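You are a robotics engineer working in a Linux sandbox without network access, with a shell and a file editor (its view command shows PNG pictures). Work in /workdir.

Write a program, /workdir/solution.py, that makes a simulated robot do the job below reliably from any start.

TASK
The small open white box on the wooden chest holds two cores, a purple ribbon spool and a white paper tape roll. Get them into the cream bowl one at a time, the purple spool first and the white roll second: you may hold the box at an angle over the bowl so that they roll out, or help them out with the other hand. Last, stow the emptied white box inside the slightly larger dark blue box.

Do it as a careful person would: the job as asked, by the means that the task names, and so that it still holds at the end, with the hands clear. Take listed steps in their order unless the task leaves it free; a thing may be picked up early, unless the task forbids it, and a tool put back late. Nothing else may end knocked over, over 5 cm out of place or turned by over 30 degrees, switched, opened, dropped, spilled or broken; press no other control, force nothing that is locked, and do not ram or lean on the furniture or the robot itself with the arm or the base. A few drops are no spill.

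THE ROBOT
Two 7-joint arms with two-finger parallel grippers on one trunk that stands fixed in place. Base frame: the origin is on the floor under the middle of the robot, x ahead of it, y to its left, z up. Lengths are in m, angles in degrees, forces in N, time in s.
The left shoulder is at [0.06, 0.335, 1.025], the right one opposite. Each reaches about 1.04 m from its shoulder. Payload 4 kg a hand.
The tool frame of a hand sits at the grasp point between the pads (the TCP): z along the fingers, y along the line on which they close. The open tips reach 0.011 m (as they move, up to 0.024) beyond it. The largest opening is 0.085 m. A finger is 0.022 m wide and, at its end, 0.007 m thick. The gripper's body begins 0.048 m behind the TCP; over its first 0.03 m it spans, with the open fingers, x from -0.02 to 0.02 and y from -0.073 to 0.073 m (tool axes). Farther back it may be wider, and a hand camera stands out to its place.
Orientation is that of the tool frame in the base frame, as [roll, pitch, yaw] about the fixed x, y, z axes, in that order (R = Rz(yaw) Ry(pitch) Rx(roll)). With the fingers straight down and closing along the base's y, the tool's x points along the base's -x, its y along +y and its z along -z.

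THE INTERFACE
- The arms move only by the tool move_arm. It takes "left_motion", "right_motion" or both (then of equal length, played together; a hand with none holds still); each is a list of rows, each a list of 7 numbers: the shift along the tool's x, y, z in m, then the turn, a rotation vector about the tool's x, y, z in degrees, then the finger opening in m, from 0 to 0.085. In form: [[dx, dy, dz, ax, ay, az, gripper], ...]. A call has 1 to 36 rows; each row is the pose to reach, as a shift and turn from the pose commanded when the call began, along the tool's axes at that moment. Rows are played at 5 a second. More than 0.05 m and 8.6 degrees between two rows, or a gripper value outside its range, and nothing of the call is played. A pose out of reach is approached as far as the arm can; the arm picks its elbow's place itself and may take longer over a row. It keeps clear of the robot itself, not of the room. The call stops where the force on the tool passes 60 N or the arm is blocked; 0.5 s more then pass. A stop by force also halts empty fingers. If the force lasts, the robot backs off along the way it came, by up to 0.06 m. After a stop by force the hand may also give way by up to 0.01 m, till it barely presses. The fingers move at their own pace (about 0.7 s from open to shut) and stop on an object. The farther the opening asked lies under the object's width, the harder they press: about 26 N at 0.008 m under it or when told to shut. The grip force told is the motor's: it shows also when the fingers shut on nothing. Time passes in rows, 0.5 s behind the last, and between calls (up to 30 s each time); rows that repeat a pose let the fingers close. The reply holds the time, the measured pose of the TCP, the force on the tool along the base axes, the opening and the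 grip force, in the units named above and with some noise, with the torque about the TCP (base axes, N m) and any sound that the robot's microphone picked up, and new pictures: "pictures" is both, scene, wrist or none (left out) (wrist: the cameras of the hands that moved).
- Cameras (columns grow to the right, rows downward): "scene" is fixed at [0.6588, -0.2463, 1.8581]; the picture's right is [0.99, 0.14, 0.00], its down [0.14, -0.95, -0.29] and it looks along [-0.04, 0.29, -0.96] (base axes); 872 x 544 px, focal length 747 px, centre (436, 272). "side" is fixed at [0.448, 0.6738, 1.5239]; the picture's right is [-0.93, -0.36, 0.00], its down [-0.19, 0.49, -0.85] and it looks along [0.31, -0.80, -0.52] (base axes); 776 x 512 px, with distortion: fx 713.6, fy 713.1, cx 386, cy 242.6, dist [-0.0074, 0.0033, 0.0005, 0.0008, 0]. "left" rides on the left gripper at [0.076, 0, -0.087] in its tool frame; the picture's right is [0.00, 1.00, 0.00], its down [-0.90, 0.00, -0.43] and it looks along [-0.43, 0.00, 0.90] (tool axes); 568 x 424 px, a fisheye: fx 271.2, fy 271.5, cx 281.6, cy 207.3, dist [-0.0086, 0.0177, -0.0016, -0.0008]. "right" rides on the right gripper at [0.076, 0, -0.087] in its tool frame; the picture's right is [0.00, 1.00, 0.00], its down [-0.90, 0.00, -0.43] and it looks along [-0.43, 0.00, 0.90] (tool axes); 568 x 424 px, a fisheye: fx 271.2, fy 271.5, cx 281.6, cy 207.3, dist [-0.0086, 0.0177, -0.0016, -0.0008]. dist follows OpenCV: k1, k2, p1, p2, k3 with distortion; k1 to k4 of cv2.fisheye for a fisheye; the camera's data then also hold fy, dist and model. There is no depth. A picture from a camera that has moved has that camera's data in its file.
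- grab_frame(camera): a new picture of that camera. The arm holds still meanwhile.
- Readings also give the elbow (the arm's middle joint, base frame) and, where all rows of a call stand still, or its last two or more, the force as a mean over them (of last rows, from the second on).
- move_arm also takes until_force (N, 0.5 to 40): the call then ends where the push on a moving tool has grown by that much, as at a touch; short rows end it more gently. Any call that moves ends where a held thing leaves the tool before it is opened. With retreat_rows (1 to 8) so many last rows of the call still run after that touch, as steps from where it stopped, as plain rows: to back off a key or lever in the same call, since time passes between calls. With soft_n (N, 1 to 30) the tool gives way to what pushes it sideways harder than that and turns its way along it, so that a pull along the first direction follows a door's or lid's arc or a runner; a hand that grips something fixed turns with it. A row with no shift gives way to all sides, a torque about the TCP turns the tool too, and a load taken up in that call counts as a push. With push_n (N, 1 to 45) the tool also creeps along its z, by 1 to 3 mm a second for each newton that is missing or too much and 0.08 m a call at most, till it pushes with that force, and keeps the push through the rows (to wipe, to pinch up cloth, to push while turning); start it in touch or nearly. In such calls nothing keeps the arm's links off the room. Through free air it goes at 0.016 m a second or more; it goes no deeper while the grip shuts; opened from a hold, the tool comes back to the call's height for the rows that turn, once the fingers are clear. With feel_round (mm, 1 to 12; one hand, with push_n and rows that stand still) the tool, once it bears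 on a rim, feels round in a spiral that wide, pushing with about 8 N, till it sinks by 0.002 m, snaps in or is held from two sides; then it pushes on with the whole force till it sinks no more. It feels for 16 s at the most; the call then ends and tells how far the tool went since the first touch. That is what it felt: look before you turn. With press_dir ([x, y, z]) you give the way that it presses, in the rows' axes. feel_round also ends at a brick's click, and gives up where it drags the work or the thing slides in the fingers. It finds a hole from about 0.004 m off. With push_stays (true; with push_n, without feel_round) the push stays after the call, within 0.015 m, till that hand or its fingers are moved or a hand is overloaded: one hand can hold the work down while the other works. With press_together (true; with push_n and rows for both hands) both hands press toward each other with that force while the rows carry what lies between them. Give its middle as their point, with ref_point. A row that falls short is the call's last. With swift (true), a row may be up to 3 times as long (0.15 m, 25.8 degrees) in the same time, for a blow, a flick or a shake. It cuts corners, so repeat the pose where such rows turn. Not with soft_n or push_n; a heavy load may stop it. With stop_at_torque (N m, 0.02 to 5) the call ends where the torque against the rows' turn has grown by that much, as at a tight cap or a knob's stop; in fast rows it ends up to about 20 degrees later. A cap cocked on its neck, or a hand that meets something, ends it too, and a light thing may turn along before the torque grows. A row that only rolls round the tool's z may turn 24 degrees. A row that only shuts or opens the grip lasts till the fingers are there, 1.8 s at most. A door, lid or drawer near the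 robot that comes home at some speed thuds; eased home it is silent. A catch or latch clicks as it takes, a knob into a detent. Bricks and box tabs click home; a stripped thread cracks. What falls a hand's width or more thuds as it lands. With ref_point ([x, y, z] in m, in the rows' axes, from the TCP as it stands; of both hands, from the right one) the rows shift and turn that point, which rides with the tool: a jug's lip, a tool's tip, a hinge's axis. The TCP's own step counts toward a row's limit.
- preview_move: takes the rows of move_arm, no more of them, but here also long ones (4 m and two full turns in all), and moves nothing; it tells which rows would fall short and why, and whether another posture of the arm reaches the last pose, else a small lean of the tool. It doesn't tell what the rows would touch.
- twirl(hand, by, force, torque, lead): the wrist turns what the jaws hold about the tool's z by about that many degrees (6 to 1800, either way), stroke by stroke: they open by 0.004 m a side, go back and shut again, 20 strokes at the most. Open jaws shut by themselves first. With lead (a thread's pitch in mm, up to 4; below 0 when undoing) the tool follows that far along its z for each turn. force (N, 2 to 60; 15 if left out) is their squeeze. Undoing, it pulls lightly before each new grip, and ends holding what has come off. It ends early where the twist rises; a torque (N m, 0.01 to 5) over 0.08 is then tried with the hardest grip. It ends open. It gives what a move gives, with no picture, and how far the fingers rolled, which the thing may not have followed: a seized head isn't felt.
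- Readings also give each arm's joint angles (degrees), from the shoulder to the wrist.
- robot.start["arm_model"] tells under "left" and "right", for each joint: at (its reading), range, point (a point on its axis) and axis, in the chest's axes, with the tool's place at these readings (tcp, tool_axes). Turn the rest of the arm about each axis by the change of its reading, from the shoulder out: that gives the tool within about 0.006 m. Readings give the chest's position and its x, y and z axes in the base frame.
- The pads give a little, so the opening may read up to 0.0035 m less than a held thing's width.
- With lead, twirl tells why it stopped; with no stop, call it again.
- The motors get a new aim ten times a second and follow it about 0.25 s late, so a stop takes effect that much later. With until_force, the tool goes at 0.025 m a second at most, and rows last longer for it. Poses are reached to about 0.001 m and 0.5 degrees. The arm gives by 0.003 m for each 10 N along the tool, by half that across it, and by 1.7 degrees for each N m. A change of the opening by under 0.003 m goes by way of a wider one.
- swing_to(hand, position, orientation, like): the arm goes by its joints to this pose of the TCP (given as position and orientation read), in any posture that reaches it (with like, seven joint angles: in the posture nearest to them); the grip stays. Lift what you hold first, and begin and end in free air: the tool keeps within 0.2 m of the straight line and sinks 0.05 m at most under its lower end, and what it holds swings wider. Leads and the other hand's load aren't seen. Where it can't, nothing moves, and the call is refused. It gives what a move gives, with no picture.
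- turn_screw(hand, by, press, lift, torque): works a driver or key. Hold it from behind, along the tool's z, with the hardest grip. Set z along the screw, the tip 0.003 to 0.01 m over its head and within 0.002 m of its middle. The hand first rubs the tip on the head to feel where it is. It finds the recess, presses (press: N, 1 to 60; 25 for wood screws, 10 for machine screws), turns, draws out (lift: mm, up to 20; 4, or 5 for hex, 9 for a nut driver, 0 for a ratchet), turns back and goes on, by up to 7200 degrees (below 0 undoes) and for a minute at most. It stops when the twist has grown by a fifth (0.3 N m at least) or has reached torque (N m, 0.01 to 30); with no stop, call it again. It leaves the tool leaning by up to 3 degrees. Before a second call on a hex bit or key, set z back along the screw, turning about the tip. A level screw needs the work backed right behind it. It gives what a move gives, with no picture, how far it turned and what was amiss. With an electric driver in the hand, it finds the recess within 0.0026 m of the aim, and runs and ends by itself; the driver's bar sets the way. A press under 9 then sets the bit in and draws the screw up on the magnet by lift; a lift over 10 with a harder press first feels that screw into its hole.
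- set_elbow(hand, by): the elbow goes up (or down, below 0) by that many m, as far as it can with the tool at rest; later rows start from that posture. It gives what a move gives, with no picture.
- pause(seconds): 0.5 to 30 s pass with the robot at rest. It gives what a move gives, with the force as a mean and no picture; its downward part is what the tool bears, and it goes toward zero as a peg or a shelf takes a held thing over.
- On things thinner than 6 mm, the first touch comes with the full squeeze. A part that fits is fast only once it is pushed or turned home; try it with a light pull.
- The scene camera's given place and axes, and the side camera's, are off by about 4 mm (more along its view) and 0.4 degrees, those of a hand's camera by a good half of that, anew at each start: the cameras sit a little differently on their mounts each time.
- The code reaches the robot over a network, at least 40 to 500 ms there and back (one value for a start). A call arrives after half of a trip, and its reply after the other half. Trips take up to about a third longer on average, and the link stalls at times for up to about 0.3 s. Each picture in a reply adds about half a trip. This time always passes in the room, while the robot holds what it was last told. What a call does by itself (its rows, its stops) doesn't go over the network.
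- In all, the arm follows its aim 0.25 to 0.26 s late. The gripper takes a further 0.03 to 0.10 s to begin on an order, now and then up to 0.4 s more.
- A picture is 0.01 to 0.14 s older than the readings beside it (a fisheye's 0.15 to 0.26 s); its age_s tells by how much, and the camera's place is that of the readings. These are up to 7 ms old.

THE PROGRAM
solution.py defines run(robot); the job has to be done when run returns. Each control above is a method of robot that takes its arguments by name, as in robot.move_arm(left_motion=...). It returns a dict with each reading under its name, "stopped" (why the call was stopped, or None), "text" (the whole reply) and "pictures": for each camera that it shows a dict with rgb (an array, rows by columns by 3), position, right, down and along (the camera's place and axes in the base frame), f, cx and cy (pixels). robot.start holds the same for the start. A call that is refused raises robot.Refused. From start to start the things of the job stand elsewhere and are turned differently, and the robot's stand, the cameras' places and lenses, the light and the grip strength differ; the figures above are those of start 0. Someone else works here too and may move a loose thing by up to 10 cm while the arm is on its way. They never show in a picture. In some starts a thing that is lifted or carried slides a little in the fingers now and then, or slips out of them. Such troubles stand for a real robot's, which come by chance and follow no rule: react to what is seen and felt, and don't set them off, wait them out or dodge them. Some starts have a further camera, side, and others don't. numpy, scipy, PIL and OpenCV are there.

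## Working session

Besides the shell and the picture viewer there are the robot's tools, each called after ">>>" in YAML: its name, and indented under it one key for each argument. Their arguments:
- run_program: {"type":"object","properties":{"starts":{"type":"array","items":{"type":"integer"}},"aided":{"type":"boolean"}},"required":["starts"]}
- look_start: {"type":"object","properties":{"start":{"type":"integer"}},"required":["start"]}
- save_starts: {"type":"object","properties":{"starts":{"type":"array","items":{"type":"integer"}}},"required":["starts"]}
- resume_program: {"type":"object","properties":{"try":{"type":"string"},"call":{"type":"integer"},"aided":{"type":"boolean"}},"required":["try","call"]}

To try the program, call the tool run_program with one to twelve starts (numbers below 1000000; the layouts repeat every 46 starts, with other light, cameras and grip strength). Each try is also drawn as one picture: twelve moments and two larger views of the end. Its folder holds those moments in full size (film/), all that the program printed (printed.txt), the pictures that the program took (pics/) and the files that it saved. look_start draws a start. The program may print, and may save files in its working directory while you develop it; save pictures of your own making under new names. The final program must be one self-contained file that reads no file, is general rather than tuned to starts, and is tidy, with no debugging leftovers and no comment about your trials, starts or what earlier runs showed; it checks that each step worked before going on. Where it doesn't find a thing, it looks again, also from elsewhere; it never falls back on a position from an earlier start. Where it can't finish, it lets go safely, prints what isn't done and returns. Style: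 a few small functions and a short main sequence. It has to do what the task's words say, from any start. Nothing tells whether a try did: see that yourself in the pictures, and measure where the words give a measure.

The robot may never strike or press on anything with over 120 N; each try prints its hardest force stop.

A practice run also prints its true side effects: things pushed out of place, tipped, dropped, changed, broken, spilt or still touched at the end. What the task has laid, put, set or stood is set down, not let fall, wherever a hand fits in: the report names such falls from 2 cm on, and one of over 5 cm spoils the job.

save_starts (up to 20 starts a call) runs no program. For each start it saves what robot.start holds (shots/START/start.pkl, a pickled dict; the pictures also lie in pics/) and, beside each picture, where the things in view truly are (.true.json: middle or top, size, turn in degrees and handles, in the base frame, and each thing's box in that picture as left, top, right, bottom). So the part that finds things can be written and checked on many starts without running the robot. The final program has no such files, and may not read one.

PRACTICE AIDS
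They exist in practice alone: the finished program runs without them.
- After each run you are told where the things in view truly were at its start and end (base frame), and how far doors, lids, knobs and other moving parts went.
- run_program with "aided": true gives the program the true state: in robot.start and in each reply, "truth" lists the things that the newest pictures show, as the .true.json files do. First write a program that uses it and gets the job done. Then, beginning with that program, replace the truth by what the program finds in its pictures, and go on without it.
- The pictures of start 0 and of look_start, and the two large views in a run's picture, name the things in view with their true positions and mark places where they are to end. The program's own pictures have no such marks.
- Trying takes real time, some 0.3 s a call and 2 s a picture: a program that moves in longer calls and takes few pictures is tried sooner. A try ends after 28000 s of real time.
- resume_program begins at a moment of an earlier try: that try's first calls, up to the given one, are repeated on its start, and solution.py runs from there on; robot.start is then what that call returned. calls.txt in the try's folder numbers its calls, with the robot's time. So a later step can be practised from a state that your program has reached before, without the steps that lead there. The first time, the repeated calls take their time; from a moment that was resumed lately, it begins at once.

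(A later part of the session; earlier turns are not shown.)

```bash
cd /workdir && cat build.sh && wc -l dev.py && sed -n 1,420p dev.py
```

```text
#!/bin/bash
cd /workdir
if [ "$1" = final ]; then grep -v '# DBG' dev.py > solution.py; else cat dev.py dbg.py > solution.py; fi
python3 -m py_compile solution.py && wc -l solution.py
801 dev.py
"""Lifts two cores out of a white box into a bowl, then stows the white box in a blue one."""
import functools
import itertools
from collections import namedtuple

import cv2
import numpy as np
from scipy.spatial.transform import Rotation as Rot

CHEST_TOP = 0.85
CLEAR = CHEST_TOP + 0.165
WORKPLACE = np.array([0.78, 0.0, CHEST_TOP])
FREE_AIR = ([0.55, -0.3], [0.98, 0.18])
UP = np.array([0.0, 0.0, 1.0])
OPEN, TIP, FINGER_HALF_WIDTH = 0.085, 0.023, 0.011
CAMERA_AT, CAMERA_LOOKS = np.array([0.076, 0, -0.087]), np.array([-0.43, 0, 0.9])
HAND_LENGTH, WRIST_REACH = 0.31, 0.722
SEEN, CLEARLY_SEEN = 0.35, 0.62
TRIES = 9
RNG = np.random.default_rng(0)
Grip = namedtuple("Grip", "pose depth width opening")


class Trouble(Exception):
    """A step did not work out."""


# ---------------------------------------------------------------- geometry

def spin(axis, degrees):
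    return Rot.from_euler(axis, degrees, degrees=True)


def leaning(lean, heading=0):
    """Fingers down, tipped forward by lean towards heading, camera on the upper side."""
    return spin("z", heading) * spin("y", -lean) * spin("x", 180)


def bearing(vector):
    return np.degrees(np.arctan2(vector[1], vector[0]))


def apart(a, b):
    """The distance between two places, seen from above."""
    return np.linalg.norm((a - b)[:2])


class Pose:
    def __init__(self, at=(0, 0, 0), turn=Rot.identity()):
        self.at, self.turn = np.array(at, float), turn

    def __mul__(self, other):
        return Pose(self(other.at), self.turn * other.turn)

    def __add__(self, shift):
        return Pose(self.at + shift, self.turn)

    def __call__(self, points):
        return self.turn.apply(points) + self.at

    def inv(self):
        return Pose(-self.turn.inv().apply(self.at), self.turn.inv())

    def toward(self, other, part):
        turn = Rot.from_rotvec((self.turn.inv() * other.turn).as_rotvec() * part)
        return Pose(self.at + (other.at - self.at) * part, self.turn * turn)

    @property
    def axis(self):
        return self.turn.apply(UP)

    @property
    def tilt(self):
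        return np.degrees(np.arccos(np.clip(self.axis[2], -1, 1)))


# ---------------------------------------------------------------- the things

class Thing:
    """A hollow thing. Its pose is that of the middle of its mouth, with z pointing out of the mouth.

    Its rests are the ways in which it may lie on the chest, the likeliest first:
    a pose, and by how much height, tilt and yaw may differ from that.
    """
    square, least_match = False, SEEN

    def __init__(self, name, tint, half, height, wall):
        self.name, self.tint, self.half, self.height, self.wall = name, tint, half, height, wall
        self.pose, self.snags = None, []
        self.rests = [(Pose(UP * height), 0, 0, 45 * self.square)]
        part, copies = self.edge_part()
        turns = spin("z", np.arange(copies) * 360 / copies).as_matrix().transpose(0, 2, 1)
        self.points, self.along = ((np.array(part)[:, i:i + 3] @ turns).reshape(-1, 3) for i in (0, 3))
        self.weight = np.tile(np.array(part)[:, 6], copies)
        self.skin = np.array(list(itertools.product(*[(-half / 2, 0, half / 2)] * 2, [-height / 2])))

    @property
    def middle(self):
        return self.pose(UP * -self.height / 2)

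    def edge_part(self):
        """Rows of (point, direction, weight) on its edges, and how often they repeat around the axis."""
        return [(self.half, 0, 0, 0, 1, 0, 1)], 48

    def visible(self, eyes):
        return np.ones((len(eyes), len(self.points)))

    def gap(self, points, astride=False):
        """How near the points come to the wall. Unless astride of it, all are to be on the side of the lowest one."""
        x, y, z = self.pose.inv()(points).T
        out = (np.maximum(abs(x), abs(y)) if self.square else np.hypot(x, y)) - self.half + self.wall / 2
        beside = out * np.sign(out if astride else out[points[:, 2].argmin()]) - self.wall / 2
        return np.maximum(beside, abs(z + self.height / 2) - self.height / 2).min()


class Box(Thing):
    square = True

    def edge_part(self):
        half, spots = self.half - self.wall / 2, np.linspace(-0.9, 0.9, 10)
        rim = [(half, half * s, 0, 0, 1, 0, 1) for s in spots]
        foot = [(half, half * s, -self.height, 0, 1, 0, 0.6) for s in spots[1::2]]
        corner = [(half, half, -self.height * s, 0, 0, 1, 0.6) for s in (0.15, 0.4, 0.65, 0.9)]
        return rim + foot + corner, 4

    def visible(self, eyes):
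        flat, depth, eyes = self.points[:, :2], -self.points[:, 2:], eyes[:, None]
        in_mouth = flat + (eyes[..., :2] - flat) * depth / np.maximum(eyes[..., 2:] + depth, 1e-6)
        facing = (abs(flat) > self.half - self.wall) & (eyes[..., :2] * np.sign(flat) > self.half)
        return (abs(in_mouth).max(-1) < self.half) | facing.any(-1)


class Core(Thing):
    least_match = 0.52

    def __init__(self, *description):
        super().__init__(*description)
        self.skin = spin("z", np.arange(0, 360, 30)).apply([self.half - self.wall / 2, 0, -self.height / 2])
        lying = Pose(UP * (self.half + 0.01), spin("y", 90))
        self.rests = [(Pose(UP * (self.height + 0.004)), 0, 0, 0), (lying, 0.012, 15, 180),
                      (Pose(UP * (self.height + 0.02)), 0.02, 35, 0)]

    def edge_part(self):
        rings = [(radius, 0, z, 0, 1, 0, 1) for radius in (self.half, self.half - self.wall) for z in (0, -self.height)]
        flank = [(self.half, 0, -self.height * s, 0, 0, 1, 1.5) for s in (0.15, 0.4, 0.6, 0.85)]
        return rings + flank, 24

    def visible(self, eyes):
        flat, at_mouth = self.points[:, :2], self.points[:, 2] == 0
        radius = np.linalg.norm(flat, axis=1)
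        facing = eyes[:, :2] @ (flat / radius[:, None]).T - self.half
        grazing = abs(facing) < 0.13 * (np.linalg.norm(eyes[:, :2], axis=1, keepdims=True) - self.half)
        before = np.where(at_mouth, eyes[:, 2:], -self.height - eyes[:, 2:])
        at_other_end = flat + (eyes[:, None, :2] - flat) * (self.height / np.maximum(-before, 1e-6))[..., None]
        through_hole = np.linalg.norm(at_other_end, axis=2) < self.half - self.wall
        rings = (before > 0) | np.where(radius > self.half - self.wall / 2, facing > 0, through_hole)
        return np.where(self.along[:, 2] > 0, grazing, rings)

    def grips(self):
        """Ways to hold it: by the wall with one finger in the hole, round its girth, or by its two ends."""
        inner = np.sqrt((self.half - self.wall) ** 2 - FINGER_HALF_WIDTH ** 2)
        middle = UP * -self.height / 2
        holds = [(leaning(lean), [depth / 2 * np.tan(np.radians(lean)), side * (self.half + inner) / 2, -depth], depth, self.half - inner)
                 for lean, depth, side in itertools.product((0, 6, 12, 18, 26, 35), (0.026, 0.022, 0.018), (1, -1))
                 if depth * np.tan(np.radians(lean)) < 0.009 or depth < 0.02]
        holds += [(spin("y", 90) * leaning(lean), middle + [-0.01, 0, 0], 0.02, 2 * self.half) for lean in range(-30, 31, 15)]
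        holds += [(spin("x", 90) * leaning(0), middle, 0.02, self.height)]
        for (turn, tip, depth, width), flip, around in itertools.product(holds, (0, 180), range(0, 360, 5)):
            frame = Pose(middle, spin("z", around) * spin("x", flip)) * Pose(-middle)
            yield Grip(frame * Pose(tip, turn) * Pose(UP * -TIP), depth, width, width + 0.012)


# ---------------------------------------------------------------- seeing

class View:
    """One picture, prepared for matching: edge directions at three blurs, and colour maps."""

    def __init__(self, robot, name):
        self.camera = camera = robot.grab_frame(camera=name)["pictures"][name]
        self.eye = np.array(camera["position"], float)
        self.axes = np.array([camera["right"], camera["down"], camera["along"]], float)
        log = np.log(cv2.GaussianBlur(camera["rgb"].astype(np.float32), (0, 0), 0.7) + 25)
        self.edges = edge_fields(log)
        self.tints = tint_maps(log)
        self.free = np.ones(log.shape[:2], np.float32)

    def project(self, points):
        camera = self.camera
        x, y, z = np.moveaxis((points - self.eye) @ self.axes.T, -1, 0)
        k = camera.get("dist", np.zeros(4))
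        if camera.get("model") == "fisheye":
            radius = np.hypot(x, y) + 1e-9
            angle = np.arctan2(radius, z)
            scale = angle * np.polyval([k[3], k[2], k[1], k[0], 1], angle * angle) / radius
        else:
            z = np.maximum(z, 0.01)
            scale = np.polyval([k[1], k[0], 1], np.minimum((x * x + y * y) / (z * z), 1)) / z
        return np.stack([camera["cx"] + camera["f"] * scale * x,
                         camera["cy"] + camera.get("fy", camera["f"]) * scale * y], -1).astype(np.float32)

    def hide(self, points):
        """Leaves out of the matching what lies behind the body that these points span."""
        hull = cv2.convexHull(self.project(points).astype(np.int32))
        cv2.fillConvexPoly(self.free, hull, 0)
        cv2.polylines(self.free, [hull], True, 0, 7)


def edge_fields(log):
    red, green, blue = np.moveaxis(log, 2, 0)
    layers = np.dstack([log.mean(2), 2 * (red - blue), 1.2 * (red + blue - 2 * green)])
    gx, gy = (cv2.Scharr(layers, -1, *order) / 32 for order in ((1, 0), (0, 1)))
    field = np.dstack([(gx * gx - gy * gy).sum(2), 2 * (gx * gy).sum(2)])
    power = np.linalg.norm(field, axis=2)
    across = np.arctan2(field[..., 1], field[..., 0]) / 2
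    rows, columns = np.indices(power.shape, np.float32)
    for step in (1, -1):
        beside = cv2.remap(power, columns + step * np.cos(across), rows + step * np.sin(across), cv2.INTER_LINEAR)
        field[power < beside] = 0
    field /= power[..., None] + 0.02 ** 2
    return [cv2.GaussianBlur(field, (0, 0), blur) * (2.5 * blur) for blur in (6.0, 2.5, 1.0)]


def tint_maps(log):
    light = log.mean(2)
    middle = np.median(light)
    dark = np.clip((middle - 0.6 - light) / 0.3, 0, 1)
    red, blue = (c - np.median(c[light >= middle]) / 2 for c in (log[..., 0] - log[..., 1], log[..., 2] - log[..., 1]))
    return {"white": np.clip((0.2 - np.hypot(red, blue)) / 0.08, 0, 1) * (1 - dark),
            "blue": np.maximum(dark, np.clip((blue - 0.15) / 0.1, 0, 1)),
            "purple": np.clip(np.min([red, blue, blue - red + 0.3], 0) / 0.08, 0, 1)}


def sample(image, pixels):
    return cv2.remap(image, pixels, None, cv2.INTER_LINEAR)


def match(thing, places, turns, views, level):
    """How well the thing's edges and colour agree with the views (0 to 1), for many poses at once."""
    turns, places, total = turns.as_matrix(), places[:, None], 0
    rows = turns.transpose(0, 2, 1)
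    points = thing.points @ rows + places
    for view in views:
        pixels = view.project(points)
        dx, dy = np.moveaxis(view.project(points + 0.001 * thing.along @ rows) - pixels, -1, 0)
        field = sample(view.edges[level], pixels)
        edge = (field[..., 0] * (dy * dy - dx * dx) - field[..., 1] * 2 * dx * dy) / (dx * dx + dy * dy + 1e-9)
        weight = thing.weight * thing.visible(((view.eye - places) @ turns)[:, 0])
        seen = weight * sample(view.free, pixels)
        support = (np.tanh(1.3 * edge) * seen).sum(1) / (0.8 * seen.sum(1) + 0.2 * weight.sum(1) + 1e-9)
        skin = view.project(thing.skin @ rows + places)
        tint = sample(np.maximum(view.tints[thing.tint], 1 - view.free), skin).mean(1)
        total = total + support * (0.5 + np.minimum(tint, 0.5))
    return total / len(views) * (points[..., 2].min(1) > CHEST_TOP - 0.01)


def fit(thing, views, guess, bounds, axes=Rot.identity()):
    """The best pose within bounds (three shifts, three turns) of the guess, and its match.

    Of many random trials the best climb on, from blurred edges to sharp ones.
    """
    def unpack(offsets):
        tilts, yaws = (Rot.from_rotvec(axes.apply(offsets[:, 3:] * part)) for part in (1 - UP, UP))
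        return guess.at + axes.apply(offsets[:, :3]), tilts * yaws * guess.turn

    def rate(offsets, level):
        return match(thing, *unpack(offsets), views, level)

    spread = np.r_[bounds[:3], np.radians(bounds[3:])]
    batches = spread * RNG.uniform(-1, 1, (2 + int(bounds[0] * 70), 2000, 6))
    values = np.concatenate([rate(batch, 0) for batch in batches])
    best = batches.reshape(-1, 6)[np.argsort(-values)[:20]]
    step = np.minimum(spread, [0.012, 0.012, 0.008, 0.08, 0.08, 0.15])
    for level in np.repeat([0, 1, 2], 9):
        trials = best[:, None] + step * RNG.normal(size=(len(best), 40, 6)) * RNG.uniform(size=(len(best), 40, 1))
        trials[:, 0] = best
        trials = np.clip(trials, -1.3 * spread, 1.3 * spread)
        values = rate(trials.reshape(-1, 6), level).reshape(len(best), -1)
        best = trials[np.arange(len(best)), values.argmax(1)]
        step = step * 0.89
    places, turns = unpack(best)
    winner = values.max(1).argmax()
    dbg_fit(thing, views, Pose(places[winner], turns[winner]), values.max())  # DBG
    return Pose(places[winner], turns[winner]), values.max()


def recognise(thing, views, near, reach, least=None):
    """The likeliest way in which the thing rests near that place, or None if nothing there matches."""
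    best, best_value = None, least or thing.least_match
    for rank, (rest, rise, tilt, yaw) in enumerate(thing.rests):
        pose, value = fit(thing, views, rest + [near[0], near[1], CHEST_TOP], (reach, reach, rise, tilt, tilt, yaw))
        if value - 0.07 * (rank > 0) > best_value:
            best, best_value = pose, value - 0.07 * (rank > 0)
        if best_value > CLEARLY_SEEN:
            break
    return best


def confirm(thing, view, near=(0.01, 0.01, 0, 0, 0, 5), far=(0.11, 0.11, 0, 0, 0, 45), axes=Rot.identity()):
    """Corrects the thing's pose within the near bounds. It is trouble if it is not there, or more likely farther off."""
    (pose, value), (_, elsewhere) = (fit(thing, [view], thing.pose, bounds, axes) for bounds in (near, far))
    if value < max(SEEN, elsewhere - 0.1):
        raise Trouble(f"the {thing.name} is no longer where it was")
    thing.pose = pose


# ---------------------------------------------------------------- moving

@functools.cache
def hand_outline(opening):
    """Points on the gripper's outer edges, in the tool frame."""
    half, wide, points = opening / 2, FINGER_HALF_WIDTH, []
    finger = np.array([(wide, half, TIP), (wide, half + 0.007, TIP), (wide, half + 0.014, 0.015), (wide, half + 0.014, -0.006),
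                       (wide, half + 0.018, -0.016), (0.014, half + 0.033, -0.025), (0.014, 0.062 + half / 4, -0.067)])
    knuckle = np.array([(wide, half, TIP), (wide, half, -0.014), (0.02, half + 0.008, -0.017), (0.02, 0.013, -0.08)])
    block = np.array([(0.04, 0.018, -0.075), (0.058, 0.018, -0.075), (0.058, 0.018, -0.113), (0.045, 0.02, -0.2)])
    for line in (finger, knuckle, block):
        for a, b in zip(line, line[1:]):
            points.extend(np.linspace(a, b, 2 + int(np.linalg.norm(b - a) / 0.002)))
    return np.concatenate([np.array(points) * [x, y, 1] for x in (1, -1) for y in (1, -1)])


def hovering(pose):
    """The pose from which the fingers go into a grip, on a line halfway between their own and the vertical."""
    return pose + 0.08 * (UP - pose.axis) / (1 - pose.axis[2])


def roominess(room):
    """Points for a plan that leaves the hand this much room."""
    return 1000 * min(room, 0.004) - 10 * (room < 0.001)


def best_of(options, complaint):
    """Of these (points, ...) tuples the one with the most points, without them."""
    if not options:
        raise Trouble(complaint)
    return max(options, key=lambda option: option[0])[1:]


class Arm:
    def __init__(self, robot, hand):
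        self.robot, self.hand = robot, hand
        self.shoulder = np.array([0.06, 0.335 if hand == "left" else -0.335, 1.025])
        self.home = Pose(self.shoulder * [1, 0.9, 1] + [0.32, 0, 0.125], leaning(20))
        self.opening, self.load, self.width = OPEN, None, 0
        self.note(robot.start)
        self.aim = self.pose

    def note(self, reply):
        self.pose = Pose(reply[self.hand + "_position"], spin("xyz", reply[self.hand + "_orientation"]))
        self.fingers_apart, self.stopped = reply[self.hand + "_opening"], reply.get("stopped")
        self.reply = reply  # DBG

    def unfold(self):
        """Swings to the home pose, in the posture with the elbow up and the wrist's joints mid-range."""
        self.note(self.robot.swing_to(hand=self.hand, position=self.home.at.tolist(), like=[0, -13, 0, 102, 0, 71, 0],
                                      orientation=self.home.turn.as_euler("xyz", degrees=True).tolist()))
        self.aim = self.pose

    def spare(self, pose):
        """How much farther the arm could stretch at this pose."""
        return WRIST_REACH - np.linalg.norm(pose.at - HAND_LENGTH * pose.axis - self.shoulder)

    def swerve(self, pose):
        """By how much the hand is turned away from the line in which the arm reaches out."""
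        return (bearing(pose.turn.apply([0, 1, 0])) - bearing(pose.at - self.shoulder) + 270) % 360 - 180

    def within_reach(self, pose, pivot=None):
        """The pose, leaning away from the shoulder, about the pivot or the TCP, by as much as it takes to reach it."""
        hinge = spin("z", bearing(pose.at - self.shoulder)).apply([0, -1, 0])
        pivot = pose.at if pivot is None else pivot
        options = (Pose(pivot, Rot.from_rotvec(hinge * more, degrees=True)) * (pose + -pivot) for more in range(45))
        return next((option for option in options if self.spare(option) > 0), pose)

    def at_height(self, pose, height):
        return self.within_reach(pose + UP * max(height - pose.at[2], 0))

    def go(self, *way, opening=None, **options):
        """Moves through the poses in straight, eased lines. Returns whether it got to the last one."""
        self.opening = self.opening if opening is None else opening
        poses = []
        for a, b in zip((self.aim,) + way, way):
            size = max(np.linalg.norm(b.at - a.at) / 0.03, (a.turn.inv() * b.turn).magnitude() / 0.093)
            poses += [a.toward(b, (1 - np.cos(angle)) / 2) for angle in np.linspace(0, np.pi, 3 + int(size))[1:]]
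        poses.append(way[-1])
        for first in range(0, len(poses), 36):
            steps = [self.aim.inv() * pose for pose in poses[first:first + 36]]
            rows = [[*step.at.tolist(), *step.turn.as_rotvec(degrees=True).tolist(), self.opening] for step in steps]
            self.note(self.robot.move_arm(**{self.hand + "_motion": rows}, **options))
            self.aim = self.aim * steps[-1]
            dbg_move(self, options)  # DBG
            arrived = not self.stopped and np.linalg.norm(self.aim.at - self.pose.at) < 0.006
            self.aim = self.aim.toward(self.pose, 0.3 if arrived else 1)
            self.check_load()
            if not arrived:
                return False
        return True

    def must_go(self, *way, **options):
        if not self.go(*way, **options):
            raise Trouble(f"the {self.hand} arm did not get to its goal: {self.stopped or 'out of reach'}")

    def check_load(self):
        """Keeps track of where the held thing is, and of whether it is still held."""
        if self.load:
            self.load.pose = self.pose * self.grip.inv()
            if self.fingers_apart < 0.4 * self.width:
                lost, self.load = self.load, None
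                raise Trouble(f"the {lost.name} slipped out of the fingers")

    def travel(self, pose, opening=None):
        """Goes to a pose over the chest, rising clear of the things on it first."""
        if self.aim.at[2] < CLEAR - 0.035:
            self.must_go(self.at_height(self.aim, CLEAR))
        self.must_go(pose, opening=opening)

    def look(self):
        view = View(self.robot, self.hand)
        outline = hand_outline(self.fingers_apart)
        for side, (back, front) in itertools.product((1, -1), ((-0.03, TIP), (-0.06, -0.015))):
            view.hide(self.pose(outline[(outline[:, 1] * side >= 0) & (outline[:, 2] > back) & (outline[:, 2] <= front)]))
```

```bash
cd /workdir && sed -n 420,900p dev.py
```

```text
            view.hide(self.pose(outline[(outline[:, 1] * side >= 0) & (outline[:, 2] > back) & (outline[:, 2] <= front)]))
        return view

    def look_at(self, place, distance, aside=0.0):
        """Brings the hand camera before the place, as nearly over it as the arm's reach and the free air allow."""
        target = np.array([*np.clip(place[:2], *FREE_AIR), CHEST_TOP + 0.09])
        for lean in range(20, 72, 2):
            turn = leaning(lean, bearing(target - self.shoulder))
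            pose = Pose(target - turn.apply(CAMERA_AT + distance * CAMERA_LOOKS + [0, aside, 0]), turn)
            if self.spare(pose) > 0.005:
                break
        self.travel(pose, 0 if self.load else OPEN)
        return self.look()

    def pick(self, thing, grip):
        """Takes hold of the thing, after a last look from just above it."""
        self.travel(self.at_height(hovering(thing.pose * grip.pose), CLEAR - 0.03), grip.opening)
        confirm(thing, self.look(), (0.01, 0.01, 0, 0, 0, 5 * thing.square))
        pinch = thing.pose * grip.pose
        self.go(self.within_reach(pinch.toward(hovering(pinch), 0.8)), pinch, until_force=4)
        if np.linalg.norm(pinch.at - self.pose.at) > 0.008:
            thing.snags.append(pinch.at)
            raise Trouble(f"the fingers met something on their way to the {thing.name}")
        self.go(self.aim, opening=0)
        if not 0.4 * grip.width < self.fingers_apart < grip.width + 0.007:
            raise Trouble(f"the fingers did not close on the {thing.name}")
        self.load, self.width, self.origin = thing, self.fingers_apart, self.aim
        self.grip = thing.pose.inv() * self.pose

    def measure_load(self):
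        """Sees how the held thing sits in the fingers by now, and returns the view with that thing left out."""
        view = self.look()
        confirm(self.load, view, (0.02, 0.003, 0.02, 1.5, 15, 1.5), (0.035, 0.01, 0.035, 10, 20, 5), self.pose.turn)
        self.grip = self.load.pose.inv() * self.pose
        view.hide(self.load.pose(self.load.points))
        return view

    def let_go(self, away=None):
        """Opens shut fingers a little, draws them out and rises clear."""
        self.load = None
        self.go(self.aim, opening=self.opening or min(self.fingers_apart * 1.3 + 0.003, OPEN))
        out = self.within_reach(self.aim + 0.035 * (-self.aim.axis if away is None else away))
        self.go(out, self.at_height(out, CLEAR))

    def retreat(self):
        """Sets what the hand still holds back where it came from, and takes the hand out of everything."""
        if self.load:
            height = max(self.aim.at[2], CLEAR + self.load.height)
            self.must_go(self.at_height(self.aim, height), self.at_height(self.origin, height))
            self.go(self.origin, until_force=3)
        if self.opening == 0 or self.aim.at[2] < CLEAR - 0.035:
            self.let_go(UP)


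# ---------------------------------------------------------------- finding

class Job:
    def __init__(self, robot):
        self.robot = robot
        self.arms = [Arm(robot, "left"), Arm(robot, "right")]
        self.white = Box("white box", "white", 0.059, 0.087, 0.003)
        self.blue = Box("blue box", "blue", 0.072, 0.107, 0.003)
        self.bowl = Thing("bowl", "white", 0.082, 0.076, 0.004)
        self.spool = Core("purple spool", "purple", 0.021, 0.052, 0.003)
        self.roll = Core("white roll", "white", 0.0283, 0.037, 0.0088)
        self.white.rests.append((Pose(UP * 0.13), 0.045, 30, 45))
        self.blue.rests = [(Pose(UP * 0.12), 0.015, 13, 45)]
        self.blue_place = None

    def use(self, arm):
        """Makes this the working arm, and takes the other one out of its way."""
        if arm is not self.arm:
            self.arm.travel(self.arm.home)
            self.arm = arm
        return arm

    def others(self, thing):
        things = (self.white, self.blue, self.bowl, self.spool, self.roll)
        return [other for other in things if other is not thing and other.pose]


def overviews(job):
    """Wide views of the chest, each from another place."""
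    job.arm.travel(job.arm.home)
    for camera in ("scene", "side"):
        if camera in job.robot.start["pictures"]:
            yield View(job.robot, camera)
    for aside in (0.12, -0.12):
        yield job.arm.look_at(WORKPLACE + [-0.05, aside, 0], 0.35)


def search(job, thing):
    """Places where the thing may be: where it was last seen, then where wide views show something like it."""
    if thing.pose:
        yield thing.pose.at
    for view in overviews(job):
        for sought in (thing, job.white, job.bowl) if isinstance(thing, Core) else (thing,):
            pose = recognise(sought, [view], WORKPLACE, 0.38, SEEN)
            if pose:
                yield pose.at


def find(job, thing):
    """Fixes the thing's pose with the hand camera from two sides, and returns these views."""
    for place in search(job, thing):
        for _ in range(3):
            distance = 0.26 if thing is job.blue or job.blue.pose and apart(place, job.blue.middle) < 0.13 else 0.2
            views = [job.arm.look_at(place, distance, aside + RNG.uniform(-0.005, 0.005)) for aside in (0.03, -0.03)]
            pose = recognise(thing, views, place, 0.13)
            if pose is None:
                break
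            if apart(pose.at, place) < 0.06:
                thing.pose = pose
                return views
            place = pose.at
    raise Trouble(f"the {thing.name} was not found")


def notice(views, things):
    """Brings the poses of those things up to date that these views show near their last places."""
    for thing in things:
        thing.pose = recognise(thing, views, thing.pose.at, 0.11) or thing.pose


def survey(job):
    """Finds the boxes and the bowl. The cores are first looked for in the white box."""
    view = View(job.robot, "scene")
    for thing in (job.white, job.bowl, job.blue):
        thing.pose = recognise(thing, [view], WORKPLACE, 0.38)
    for thing in (job.blue, job.bowl, job.white):
        if thing.pose is None or thing is not job.blue:
            find(job, thing)
    for core in (job.spool, job.roll):
        core.pose = core.rests[0][0] + [*job.white.pose.at[:2], CHEST_TOP]


# ---------------------------------------------------------------- the cores

def is_in_bowl(job, core):
    views = find(job, core)
    near = [thing for thing in job.others(core) if thing is not job.blue and apart(thing.pose.at, core.pose.at) < 0.13]
    notice(views, near)
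    return apart(core.middle, job.bowl.middle) < 0.06 and core.middle[2] < job.bowl.pose.at[2]


def room_for_hand(things, pose, opening):
    """How near the hand comes to the chest and these things; its tips, which could land on a rim, need more room."""
    outline = hand_outline(opening)
    tips = np.concatenate([pose.toward(hovering(pose), part)(outline[outline[:, 2] > 0.014]) for part in (0, 0.3, 0.6)])
    hand = pose(outline)
    return min(hand[:, 2].min() - CHEST_TOP - 0.003, *(min(t.gap(hand), t.gap(tips) - 0.004) for t in things))


def plan_core_grip(job, core):
    """The arm and the grip that leave the hand the most room."""
    options = []
    for grip in core.grips():
        pose = core.pose * grip.pose
        for arm in job.arms if pose.axis[2] < -0.75 else ():
            if arm.spare(pose + UP * 0.05) > 0 and abs(arm.swerve(pose)) < 80:
                room = room_for_hand(job.others(core), pose, grip.opening)
                awkward = (180 - pose.tilt) / 15 + abs(arm.swerve(pose)) / 60 + 2 * (arm is not job.arm)
                if room > -0.003:
                    options.append((roominess(room) + 450 * grip.depth - awkward + RNG.uniform(0, 0.3), arm, grip))
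    arm, grip = best_of(options, f"no hand can get hold of the {core.name}")
    room = room_for_hand(job.others(core), core.pose * grip.pose, grip.opening)  # DBG
    print("grip", arm.hand, round(room, 4), grip.depth, round(grip.width, 4), round(180 - (core.pose * grip.pose).tilt), round(arm.swerve(core.pose * grip.pose)))  # DBG
    return arm, grip


def plan_set_down(job, core, other, berth):
    """The hand's pose that sets the held core on the bowl's floor, at least berth away from the other one."""
    arm, bowl, options = job.arm, job.bowl.pose.at, []
    body = arm.grip.inv()(core.points)
    outline = np.concatenate([body, hand_outline(arm.width + 0.006)])
    outward = spin("z", bearing(bowl - arm.shoulder))
    for swerve, out, around in itertools.product((-30, 0, 30), (0.026, 0.031, 0.036, 0.042), range(0, 360, 30)):
        spot = bowl + (outward * spin("z", around)).apply([out, 0, (out - 0.026) / 2 + 0.006 - job.bowl.height])
        turn = spin("z", swerve - arm.swerve(Pose(bowl, arm.origin.turn))) * arm.origin.turn
        turn = arm.within_reach(Pose(spot + outward.apply([0.012, 0, 0.065]), turn)).turn
        pose = Pose(spot - [*turn.apply(body).mean(0)[:2], turn.apply(body)[:, 2].min()], turn)
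        room = min(other.gap(pose(outline)) - berth, job.bowl.gap(pose(outline)))
        options.append((roominess(room) - 300 * out - abs(swerve) / 60 + np.cos(np.radians(around)), pose))
    print("down", np.round(max(options, key=lambda option: option[0])[0], 1))  # DBG
    return max(options, key=lambda option: option[0])[1]


def move_core(job, core):
    other = job.roll if core is job.spool else job.spool
    arm, grip = plan_core_grip(job, core)
    job.use(arm).pick(core, grip)
    for attempt in range(4):
        down, before = plan_set_down(job, core, other, 0.005 + 0.003 * attempt), job.bowl.pose.at
        arm.travel(arm.at_height(down, CLEAR))
        pose = recognise(job.bowl, [arm.look()], before, 0.12)
        if pose is None:
            break
        job.bowl.pose = pose
        if apart(pose.at, before) < 0.008:
            arm.must_go(arm.within_reach(down + UP * 0.07))
            arm.go(arm.within_reach(down + UP * 0.045), down, until_force=2.5)
            if arm.pose.at[2] < down.at[2] + 0.012 + 0.008 * attempt:
                return arm.let_go()
        elif apart(other.middle, before) < job.bowl.half:
            other.pose += pose.at - before
    raise Trouble(f"the {core.name} could not be set down in the bowl")


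# ---------------------------------------------------------------- the box

def is_stowed(job):
    views = find(job, job.white)
    if apart(job.white.middle, job.blue.middle) > 0.1:
        return False
    for view in views:
        view.hide(job.white.pose(job.white.points[job.white.points[:, 2] == 0]))
    blue = recognise(job.blue, views, job.white.middle, 0.05)
    if blue is None:
        return False
    job.blue.pose, within = blue, blue.inv() * job.white.pose
    print("within", np.round(within.at, 3), round(within.tilt, 1))  # DBG
    return abs(within.at[:2]).max() < 0.025 and within.at[2] < 0.015 and within.tilt < 14


def stow_poses(job, side, lift):
    """The white box in the blue box's frame: above it, half in, and tipped with its far edge at the floor.

    It keeps to the far wall, and the held wall, on this side, stays high, so that the finger fits between the boxes.
    """
    white, blue = job.white, job.blue
    tipped = spin("x", 10 * side)
    far_rim, far_foot = tipped.apply([[0, -side * white.half, 0], [0, -side * white.half, -white.height]])
    rest = Pose([0, -side * (blue.half - 0.004) - far_rim[1], 0.006 + lift - blue.height - far_foot[2]], tipped)
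    return Pose([0, side * 0.003, white.height + 0.02]), Pose([0, -side * 0.008, white.height - 0.045]), rest


def side_on(arm, box):
    """The box's poses, a quarter turn apart, at which two walls run about in the arm's line; and how far off they are."""
    for pose in (box.pose * Pose(turn=spin("z", 90 * quarter)) for quarter in range(4)):
        swerve = abs(arm.swerve(pose * Pose(turn=leaning(0))))
        if swerve < 65:
            yield pose, swerve


def wall_grips(job, arm, box, opening):
    """The grips on the box's side walls that the arm reaches: points, the box's pose, the side and the grip."""
    ways = (1, -1), range(10, 66, 3), np.arange(-0.015, 0.021, 0.005), (0.032, 0.028, 0.024, 0.02)
    for (pose, swerve), side, lean, along, depth in itertools.product(side_on(arm, box), *ways):
        tip = [along, side * (box.half - box.wall / 2), FINGER_HALF_WIDTH * np.sin(np.radians(lean)) - depth]
        grip = Grip(Pose(tip, leaning(lean)) * Pose(UP * -TIP), depth, box.wall, opening)
        pinch = pose * grip.pose
        if arm.spare(pinch + UP * 0.05) > 0:
            room = min(thing.gap(pinch(hand_outline(opening)), True) for thing in (job.white, job.blue, job.bowl))
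            snags = sum(apart(pinch.at, snag) < 0.045 for snag in job.white.snags)
            awkward = lean / 12 + swerve / 80 + 40 * abs(along) + 12 * snags
            yield roominess(room) + 450 * depth - awkward, pose, side, grip


def plan_stow(job, arms):
    """The arm, the grip and the way into the blue box that leave the most room and reach to spare."""
    options, slim = [], hand_outline(0.005)
    for arm in arms:
        grips = wall_grips(job, arm, job.white, 0.024)
        for (points, start, side, grip), (goal, swerve) in itertools.product(grips, side_on(arm, job.blue)):
            spare, _, last = (arm.spare(goal * pose * grip.pose) for pose in stow_poses(job, side, 0))
            if min(spare + 0.03, last) > 0:
                ways = ((lift, stow_poses(job, side, lift)) for lift in np.arange(0, 1, 0.002))
                lift, way = next(way for way in ways if job.blue.gap((goal * way[1][-1] * grip.pose)(slim), True) > 0.0005)
                points += 150 * min(spare, 0.012) - 250 * lift - swerve / 80
                options.append((points, arm, grip, side, way, start, goal))
    arm, grip, side, way, job.white.pose, job.blue.pose = best_of(options, "the boxes are out of reach")
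    print("stow", arm.hand, side, round(180 - grip.pose.tilt), np.round(grip.pose(UP * TIP), 3), grip.depth, round(way[-1].at[2], 4), round(arm.swerve(job.white.pose * grip.pose)), round(arm.swerve(job.blue.pose * grip.pose)))  # DBG
    return arm, grip, side, way


def stow(job):
    arm = job.use(plan_stow(job, job.arms)[0])
    if apart(job.white.middle, job.blue.middle) > 0.1:
        find(job, job.blue)
    _, grip, side, (above, half_in, rest) = plan_stow(job, [arm])

    def hand_at(pose):
        box = job.blue.pose * pose
        return arm.within_reach(box * arm.grip, box(UP * -job.white.height))

    arm.pick(job.white, grip)
    height = hand_at(above).at[2] + 0.02
    for _ in range(3):
        beside = job.blue.pose * Pose([-0.05, -side * 0.07, 0]) * above * arm.grip
        arm.must_go(arm.at_height(arm.aim, height))
        arm.must_go(arm.at_height(beside, height))
        confirm(job.blue, arm.measure_load())
        job.blue_place = job.blue_place or job.blue.pose
        arm.must_go(hand_at(above))
        arm.measure_load()
        arm.must_go(hand_at(above))
        arm.go(hand_at(half_in), hand_at(rest), hand_at(rest + UP * -0.012), until_force=3)
        print("short", np.round(job.white.pose.at - (job.blue.pose * rest).at, 3))  # DBG
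        if job.white.pose.at[2] < (job.blue.pose * rest).at[2] + 0.02:
            arm.look()  # DBG
            return arm.let_go(job.blue.pose.axis)
    raise Trouble("the white box does not go into the blue one")


def way_back(job):
    """The shift and turn on the chest that take the blue box back to where it stood before the stowing."""
    now, then = job.blue.pose, job.blue_place or job.blue.pose
    twist = ((then.turn * now.turn.inv()).as_rotvec(degrees=True)[2] + 45) % 90 - 45
    start, goal = (pose(UP * -job.blue.height / 2) * (1 - UP) for pose in (now, then))
    return Pose(goal, spin("z", twist)) * Pose(-start)


def is_in_place(job):
    """Whether the blue box, which can shift as the white one settles in it, is about where it stood."""
    if not is_stowed(job):
        raise Trouble("the white box is not seen in the blue one")
    back = way_back(job)
    print("back", np.round(back(job.blue.middle) - job.blue.middle, 3), np.round(back.turn.as_rotvec(degrees=True)[2]))  # DBG
    return apart(back(job.blue.middle), job.blue.middle) < 0.028 and back.turn.magnitude() < np.radians(17)


def slide_back(job):
    """Takes a wall of each box between the fingers and slides both back."""
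    back = way_back(job)
    options = [(points - (arm is not job.arm), arm, pose * grip.pose, grip)
               for arm in job.arms for points, pose, _, grip in wall_grips(job, arm, job.blue, 0.06)
               if arm.spare(back * pose * grip.pose + UP * 0.02) > 0]
    arm, pinch, grip = best_of(options, "the blue box is out of reach")
    print("slide", arm.hand, round(180 - grip.pose.tilt), np.round(grip.pose(UP * TIP), 3), round(max(o[0] for o in options), 1))  # DBG
    job.use(arm).pick(job.white, grip._replace(pose=job.white.pose.inv() * pinch, width=2 * grip.width))
    arm.go(back * arm.aim, until_force=10)
    arm.let_go(UP)


# ---------------------------------------------------------------- the job

def achieve(job, is_done, act, *things):
    """Looks, and acts till the look shows that it is done. After trouble the hand backs out and starts anew."""
    for tries_left in reversed(range(TRIES)):
        try:
            job.arm.retreat()
            if is_done(job, *things):
                return True
            if tries_left:
                act(job, *things)
        except (Trouble, job.robot.Refused) as trouble:
            print("Trouble:", trouble)
    return False


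def is_surveyed(job):
    return job.roll.pose is not None


def are_arms_home(job):
    return all(np.linalg.norm(arm.pose.at - arm.home.at) < 0.01 for arm in job.arms)


def unfold_arms(job):
    for arm in job.arms:
        arm.unfold()


def park(job):
    job.arm.travel(job.arm.home, OPEN)


def run(robot):
    dbg_start(robot)  # DBG
    job = Job(robot)
    steps = [("unfold the arms", are_arms_home, unfold_arms),
             ("find the boxes and the bowl", is_surveyed, survey),
             ("get the purple spool into the bowl", is_in_bowl, move_core, job.spool),
             ("get the white roll into the bowl", is_in_bowl, move_core, job.roll),
             ("stow the white box in the blue one", is_stowed, stow),
             ("leave the blue box in its place", is_in_place, slide_back)]
    while steps and achieve(job, *steps[0][1:]):
        steps.pop(0)
    achieve(job, are_arms_home, park)
    dbg_end(robot)  # DBG
    print("Not done: " + "; ".join(step[0] for step in steps) if steps else "Done.")
```

View /workdir/runs/026_start112/fit_041_bowl_0.30.jpg

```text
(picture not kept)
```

```bash
cd /workdir && cat dbg.py && ls runs/026_start105 && cut -c1-200 runs/026_start105/printed.txt | tail -40
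```

```text
import builtins, sys, time
_log = open("log.txt", "w", buffering=1)
_truth = {}
_n = [0]
_NAMES = {"white box": "small white gift box", "blue box": "small blue gift box", "bowl": "scrap bowl", "purple spool": "purple ribbon spool", "white roll": "white tape roll"}
def print(*a, **k):
    builtins.print(*a, file=_log)
    if _log.tell() and a and isinstance(a[0], str) and (a[0][0].isupper()): builtins.print(f"#{_n[0]}", *a)
def dbg_start(robot):
    def wrap(name):
        f = getattr(robot, name)
        def g(*a, **k):
            r = f(*a, **k); _n[0] += 1
            for t in r.get("truth", []) or []:
                o = _truth.get(t["name"]); _truth[t["name"]] = t
                if t["name"] in _NAMES.values() and (not o or np.linalg.norm(np.subtract(o["centre"], t["centre"])) > 0.004):
                    print(f"    truth#{_n[0]}", t["name"], t["centre"], t.get("yaw"), t.get("tilt"))
            return r
        setattr(robot, name, g)
    for n in ("move_arm", "grab_frame", "swing_to", "pause", "preview_move"): wrap(n)
def dbg_fit(thing, views, pose, value):
    c = pose(UP * -thing.height / 2); t = _truth.get(_NAMES[thing.name]); o = ""
    if t: o = f"err {np.round(1000 * (c - t['centre'])).astype(int)} tilt* {t['tilt']}" + (f" yawerr {(bearing(pose.turn.apply([1, 0, 0])) - t['yaw'] + 45) % 90 - 45:.1f}" if thing.square else "")
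    f = sys._getframe(2)
    if f.f_code.co_name == "<genexpr>": f = f.f_back
    print(f"  fit#{_n[0]} {f.f_back.f_code.co_name}/{f.f_code.co_name} {thing.name} v{value:.2f} {np.round(c, 3)} tilt {pose.tilt:.1f} yaw {bearing(pose.turn.apply([1, 0, 0])):.0f}", o)
    v = views[-1]; im = v.camera["rgb"][..., ::-1].copy(); im[v.free < 1] = im[v.free < 1] // 2 + np.uint8([40, 0, 0])
    im = cv2.resize(im, None, fx=1.5, fy=1.5)
    for q in v.project(pose(thing.points))[thing.visible(pose.inv()(v.eye)[None])[0] > 0]:
        cv2.circle(im, tuple(int(x) for x in np.round((q + .5) * 1.5 - .5)), 1, (0, 255, 0), -1)
    cv2.imwrite(f"fit_{_n[0]:03d}_{thing.name.replace(' ', '')}_{value:.2f}.jpg", im)
def dbg_move(arm, options):
    r = arm.reply; h = arm.hand
    extra = [l for l in r["text"].split("\n") if not l.startswith(("t:", "left_", "right_", "chest", "left joints", "right joints"))]
    print(f"mv#{_n[0]} t{r['t']} {h[0]} {np.round(arm.pose.at, 3)} e{np.round(1000 * (arm.pose.at - arm.aim.at)).astype(int)} {np.degrees((arm.pose.turn.inv() * arm.aim.turn).magnitude()):.1f} F{r[h + '_force']} o{r[h + '_opening']} g{r[h + '_gripper_force']} j4:{r[h + '_joint angles'][3]:.0f}", options.get("until_force", ""), *extra)
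def dbg_end(robot):
    for k in range(2):
        robot.pause(seconds=4); robot.grab_frame(camera="scene")
calls.txt
film
film.png
fit_003_bluebox_0.73.jpg
fit_003_bowl_0.82.jpg
fit_003_whitebox_0.69.jpg
fit_007_bowl_0.69.jpg
fit_011_whitebox_0.66.jpg
fit_015_purplespool_0.71.jpg
fit_015_whitebox_0.63.jpg
fit_015_whiteroll_0.74.jpg
fit_017_purplespool_0.65.jpg
fit_017_purplespool_0.67.jpg
fit_022_bowl_0.68.jpg
fit_030_bowl_0.73.jpg
fit_030_purplespool_0.77.jpg
fit_034_whitebox_0.63.jpg
fit_034_whiteroll_0.79.jpg
fit_036_whiteroll_0.73.jpg
fit_036_whiteroll_0.74.jpg
fit_041_bowl_0.66.jpg
fit_049_bowl_0.71.jpg
fit_049_purplespool_0.75.jpg
fit_049_whiteroll_0.78.jpg
fit_053_whitebox_0.67.jpg
fit_058_bluebox_0.72.jpg
fit_060_whitebox_0.56.jpg
fit_065_bluebox_0.56.jpg
fit_065_whitebox_0.58.jpg
fit_065_whitebox_0.60.jpg
fit_067_whitebox_0.61.jpg
fit_067_whitebox_0.62.jpg
fit_076_bluebox_0.61.jpg
fit_076_whitebox_0.40.jpg
fit_076_whitebox_0.63.jpg
fit_078_whitebox_0.66.jpg
fit_089_bluebox_0.62.jpg
fit_089_whitebox_0.39.jpg
fit_089_whitebox_0.63.jpg
fit_093_bluebox_0.63.jpg
fit_093_whitebox_0.40.jpg
fit_093_whitebox_0.64.jpg
log.txt
pics
printed.txt
solution.py
#81 Trouble: the right arm did not get to its goal: out of reach
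#98 Done.
```

```bash
cd /workdir && grep -n "bowl" runs/026_start112/log.txt | cut -c1-200 | head -30; ls runs/026_start112/pics | head -50; cat off.py
```

```text
2:    truth#1 scrap bowl [0.658, -0.132, 0.888] -89.0 0
7:  fit#3 survey/recognise bowl v0.80 [ 0.655 -0.135  0.888] tilt 0.0 yaw 0 err [-3 -3  0] tilt* 0
11:  fit#7 find/recognise bowl v0.71 [ 0.66  -0.133  0.888] tilt 0.0 yaw 0 err [ 2 -1  0] tilt* 0
34:  fit#22 move_core/recognise bowl v0.67 [ 0.66  -0.133  0.888] tilt 0.0 yaw 0 err [ 2 -1  0] tilt* 0
46:  fit#30 notice/recognise bowl v0.73 [ 0.66  -0.133  0.888] tilt 0.0 yaw 0 err [ 2 -1  0] tilt* 0
63:  fit#41 move_core/recognise bowl v0.30 [ 0.648 -0.122  0.888] tilt 0.0 yaw 0 err [-10  10   0] tilt* 0
64:Trouble: the white roll could not be set down in the bowl
86:  fit#56 move_core/recognise bowl v0.63 [ 0.66  -0.134  0.888] tilt 0.0 yaw 0 err [ 2 -2  0] tilt* 0
97:  fit#64 notice/recognise bowl v0.71 [ 0.657 -0.13   0.888] tilt 0.0 yaw 0 err [2 0 0] tilt* 0
000_left.json
000_left.png
000_right.json
000_right.png
000_scene.json
000_scene.png
000_side.json
000_side.png
005_scene.json
005_scene.png
008_left.json
008_left.png
010_left.json
010_left.png
013_left.json
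013_left.png
015_left.json
015_left.png
018_left.json
018_left.png
020_left.json
020_left.png
023_left.json
023_left.png
030_left.json
030_left.png
038_left.json
038_left.png
040_left.json
040_left.png
043_left.json
043_left.png
045_left.json
045_left.png
048_left.json
048_left.png
055_left.json
055_left.png
062_left.json
062_left.png
065_left.json
065_left.png
068_left.json
068_left.png
074_left.json
074_left.png
081_left.json
081_left.png
084_left.json
084_left.png
import json, cv2, numpy as np, glob, os, time
os.chdir('/workdir/v')
exec(open('/workdir/dev.py').read())
def dbg_fit(*a): pass
class Fake:
    def __init__(self, f):
        self.c = json.load(open(f + '.json')); self.c['rgb'] = cv2.imread(f + '.png')[..., ::-1].copy()
    def grab_frame(self, camera): return {"pictures": {camera: self.c}}
def view(f): return View(Fake(f), "x")
class R0:
    start = {h + k: v for h in ("left", "right") for k, v in (("_position", [0.4, 0, 1.1]), ("_orientation", [180, 0, 0]), ("_opening", 0.08))}
job = Job(R0)
```

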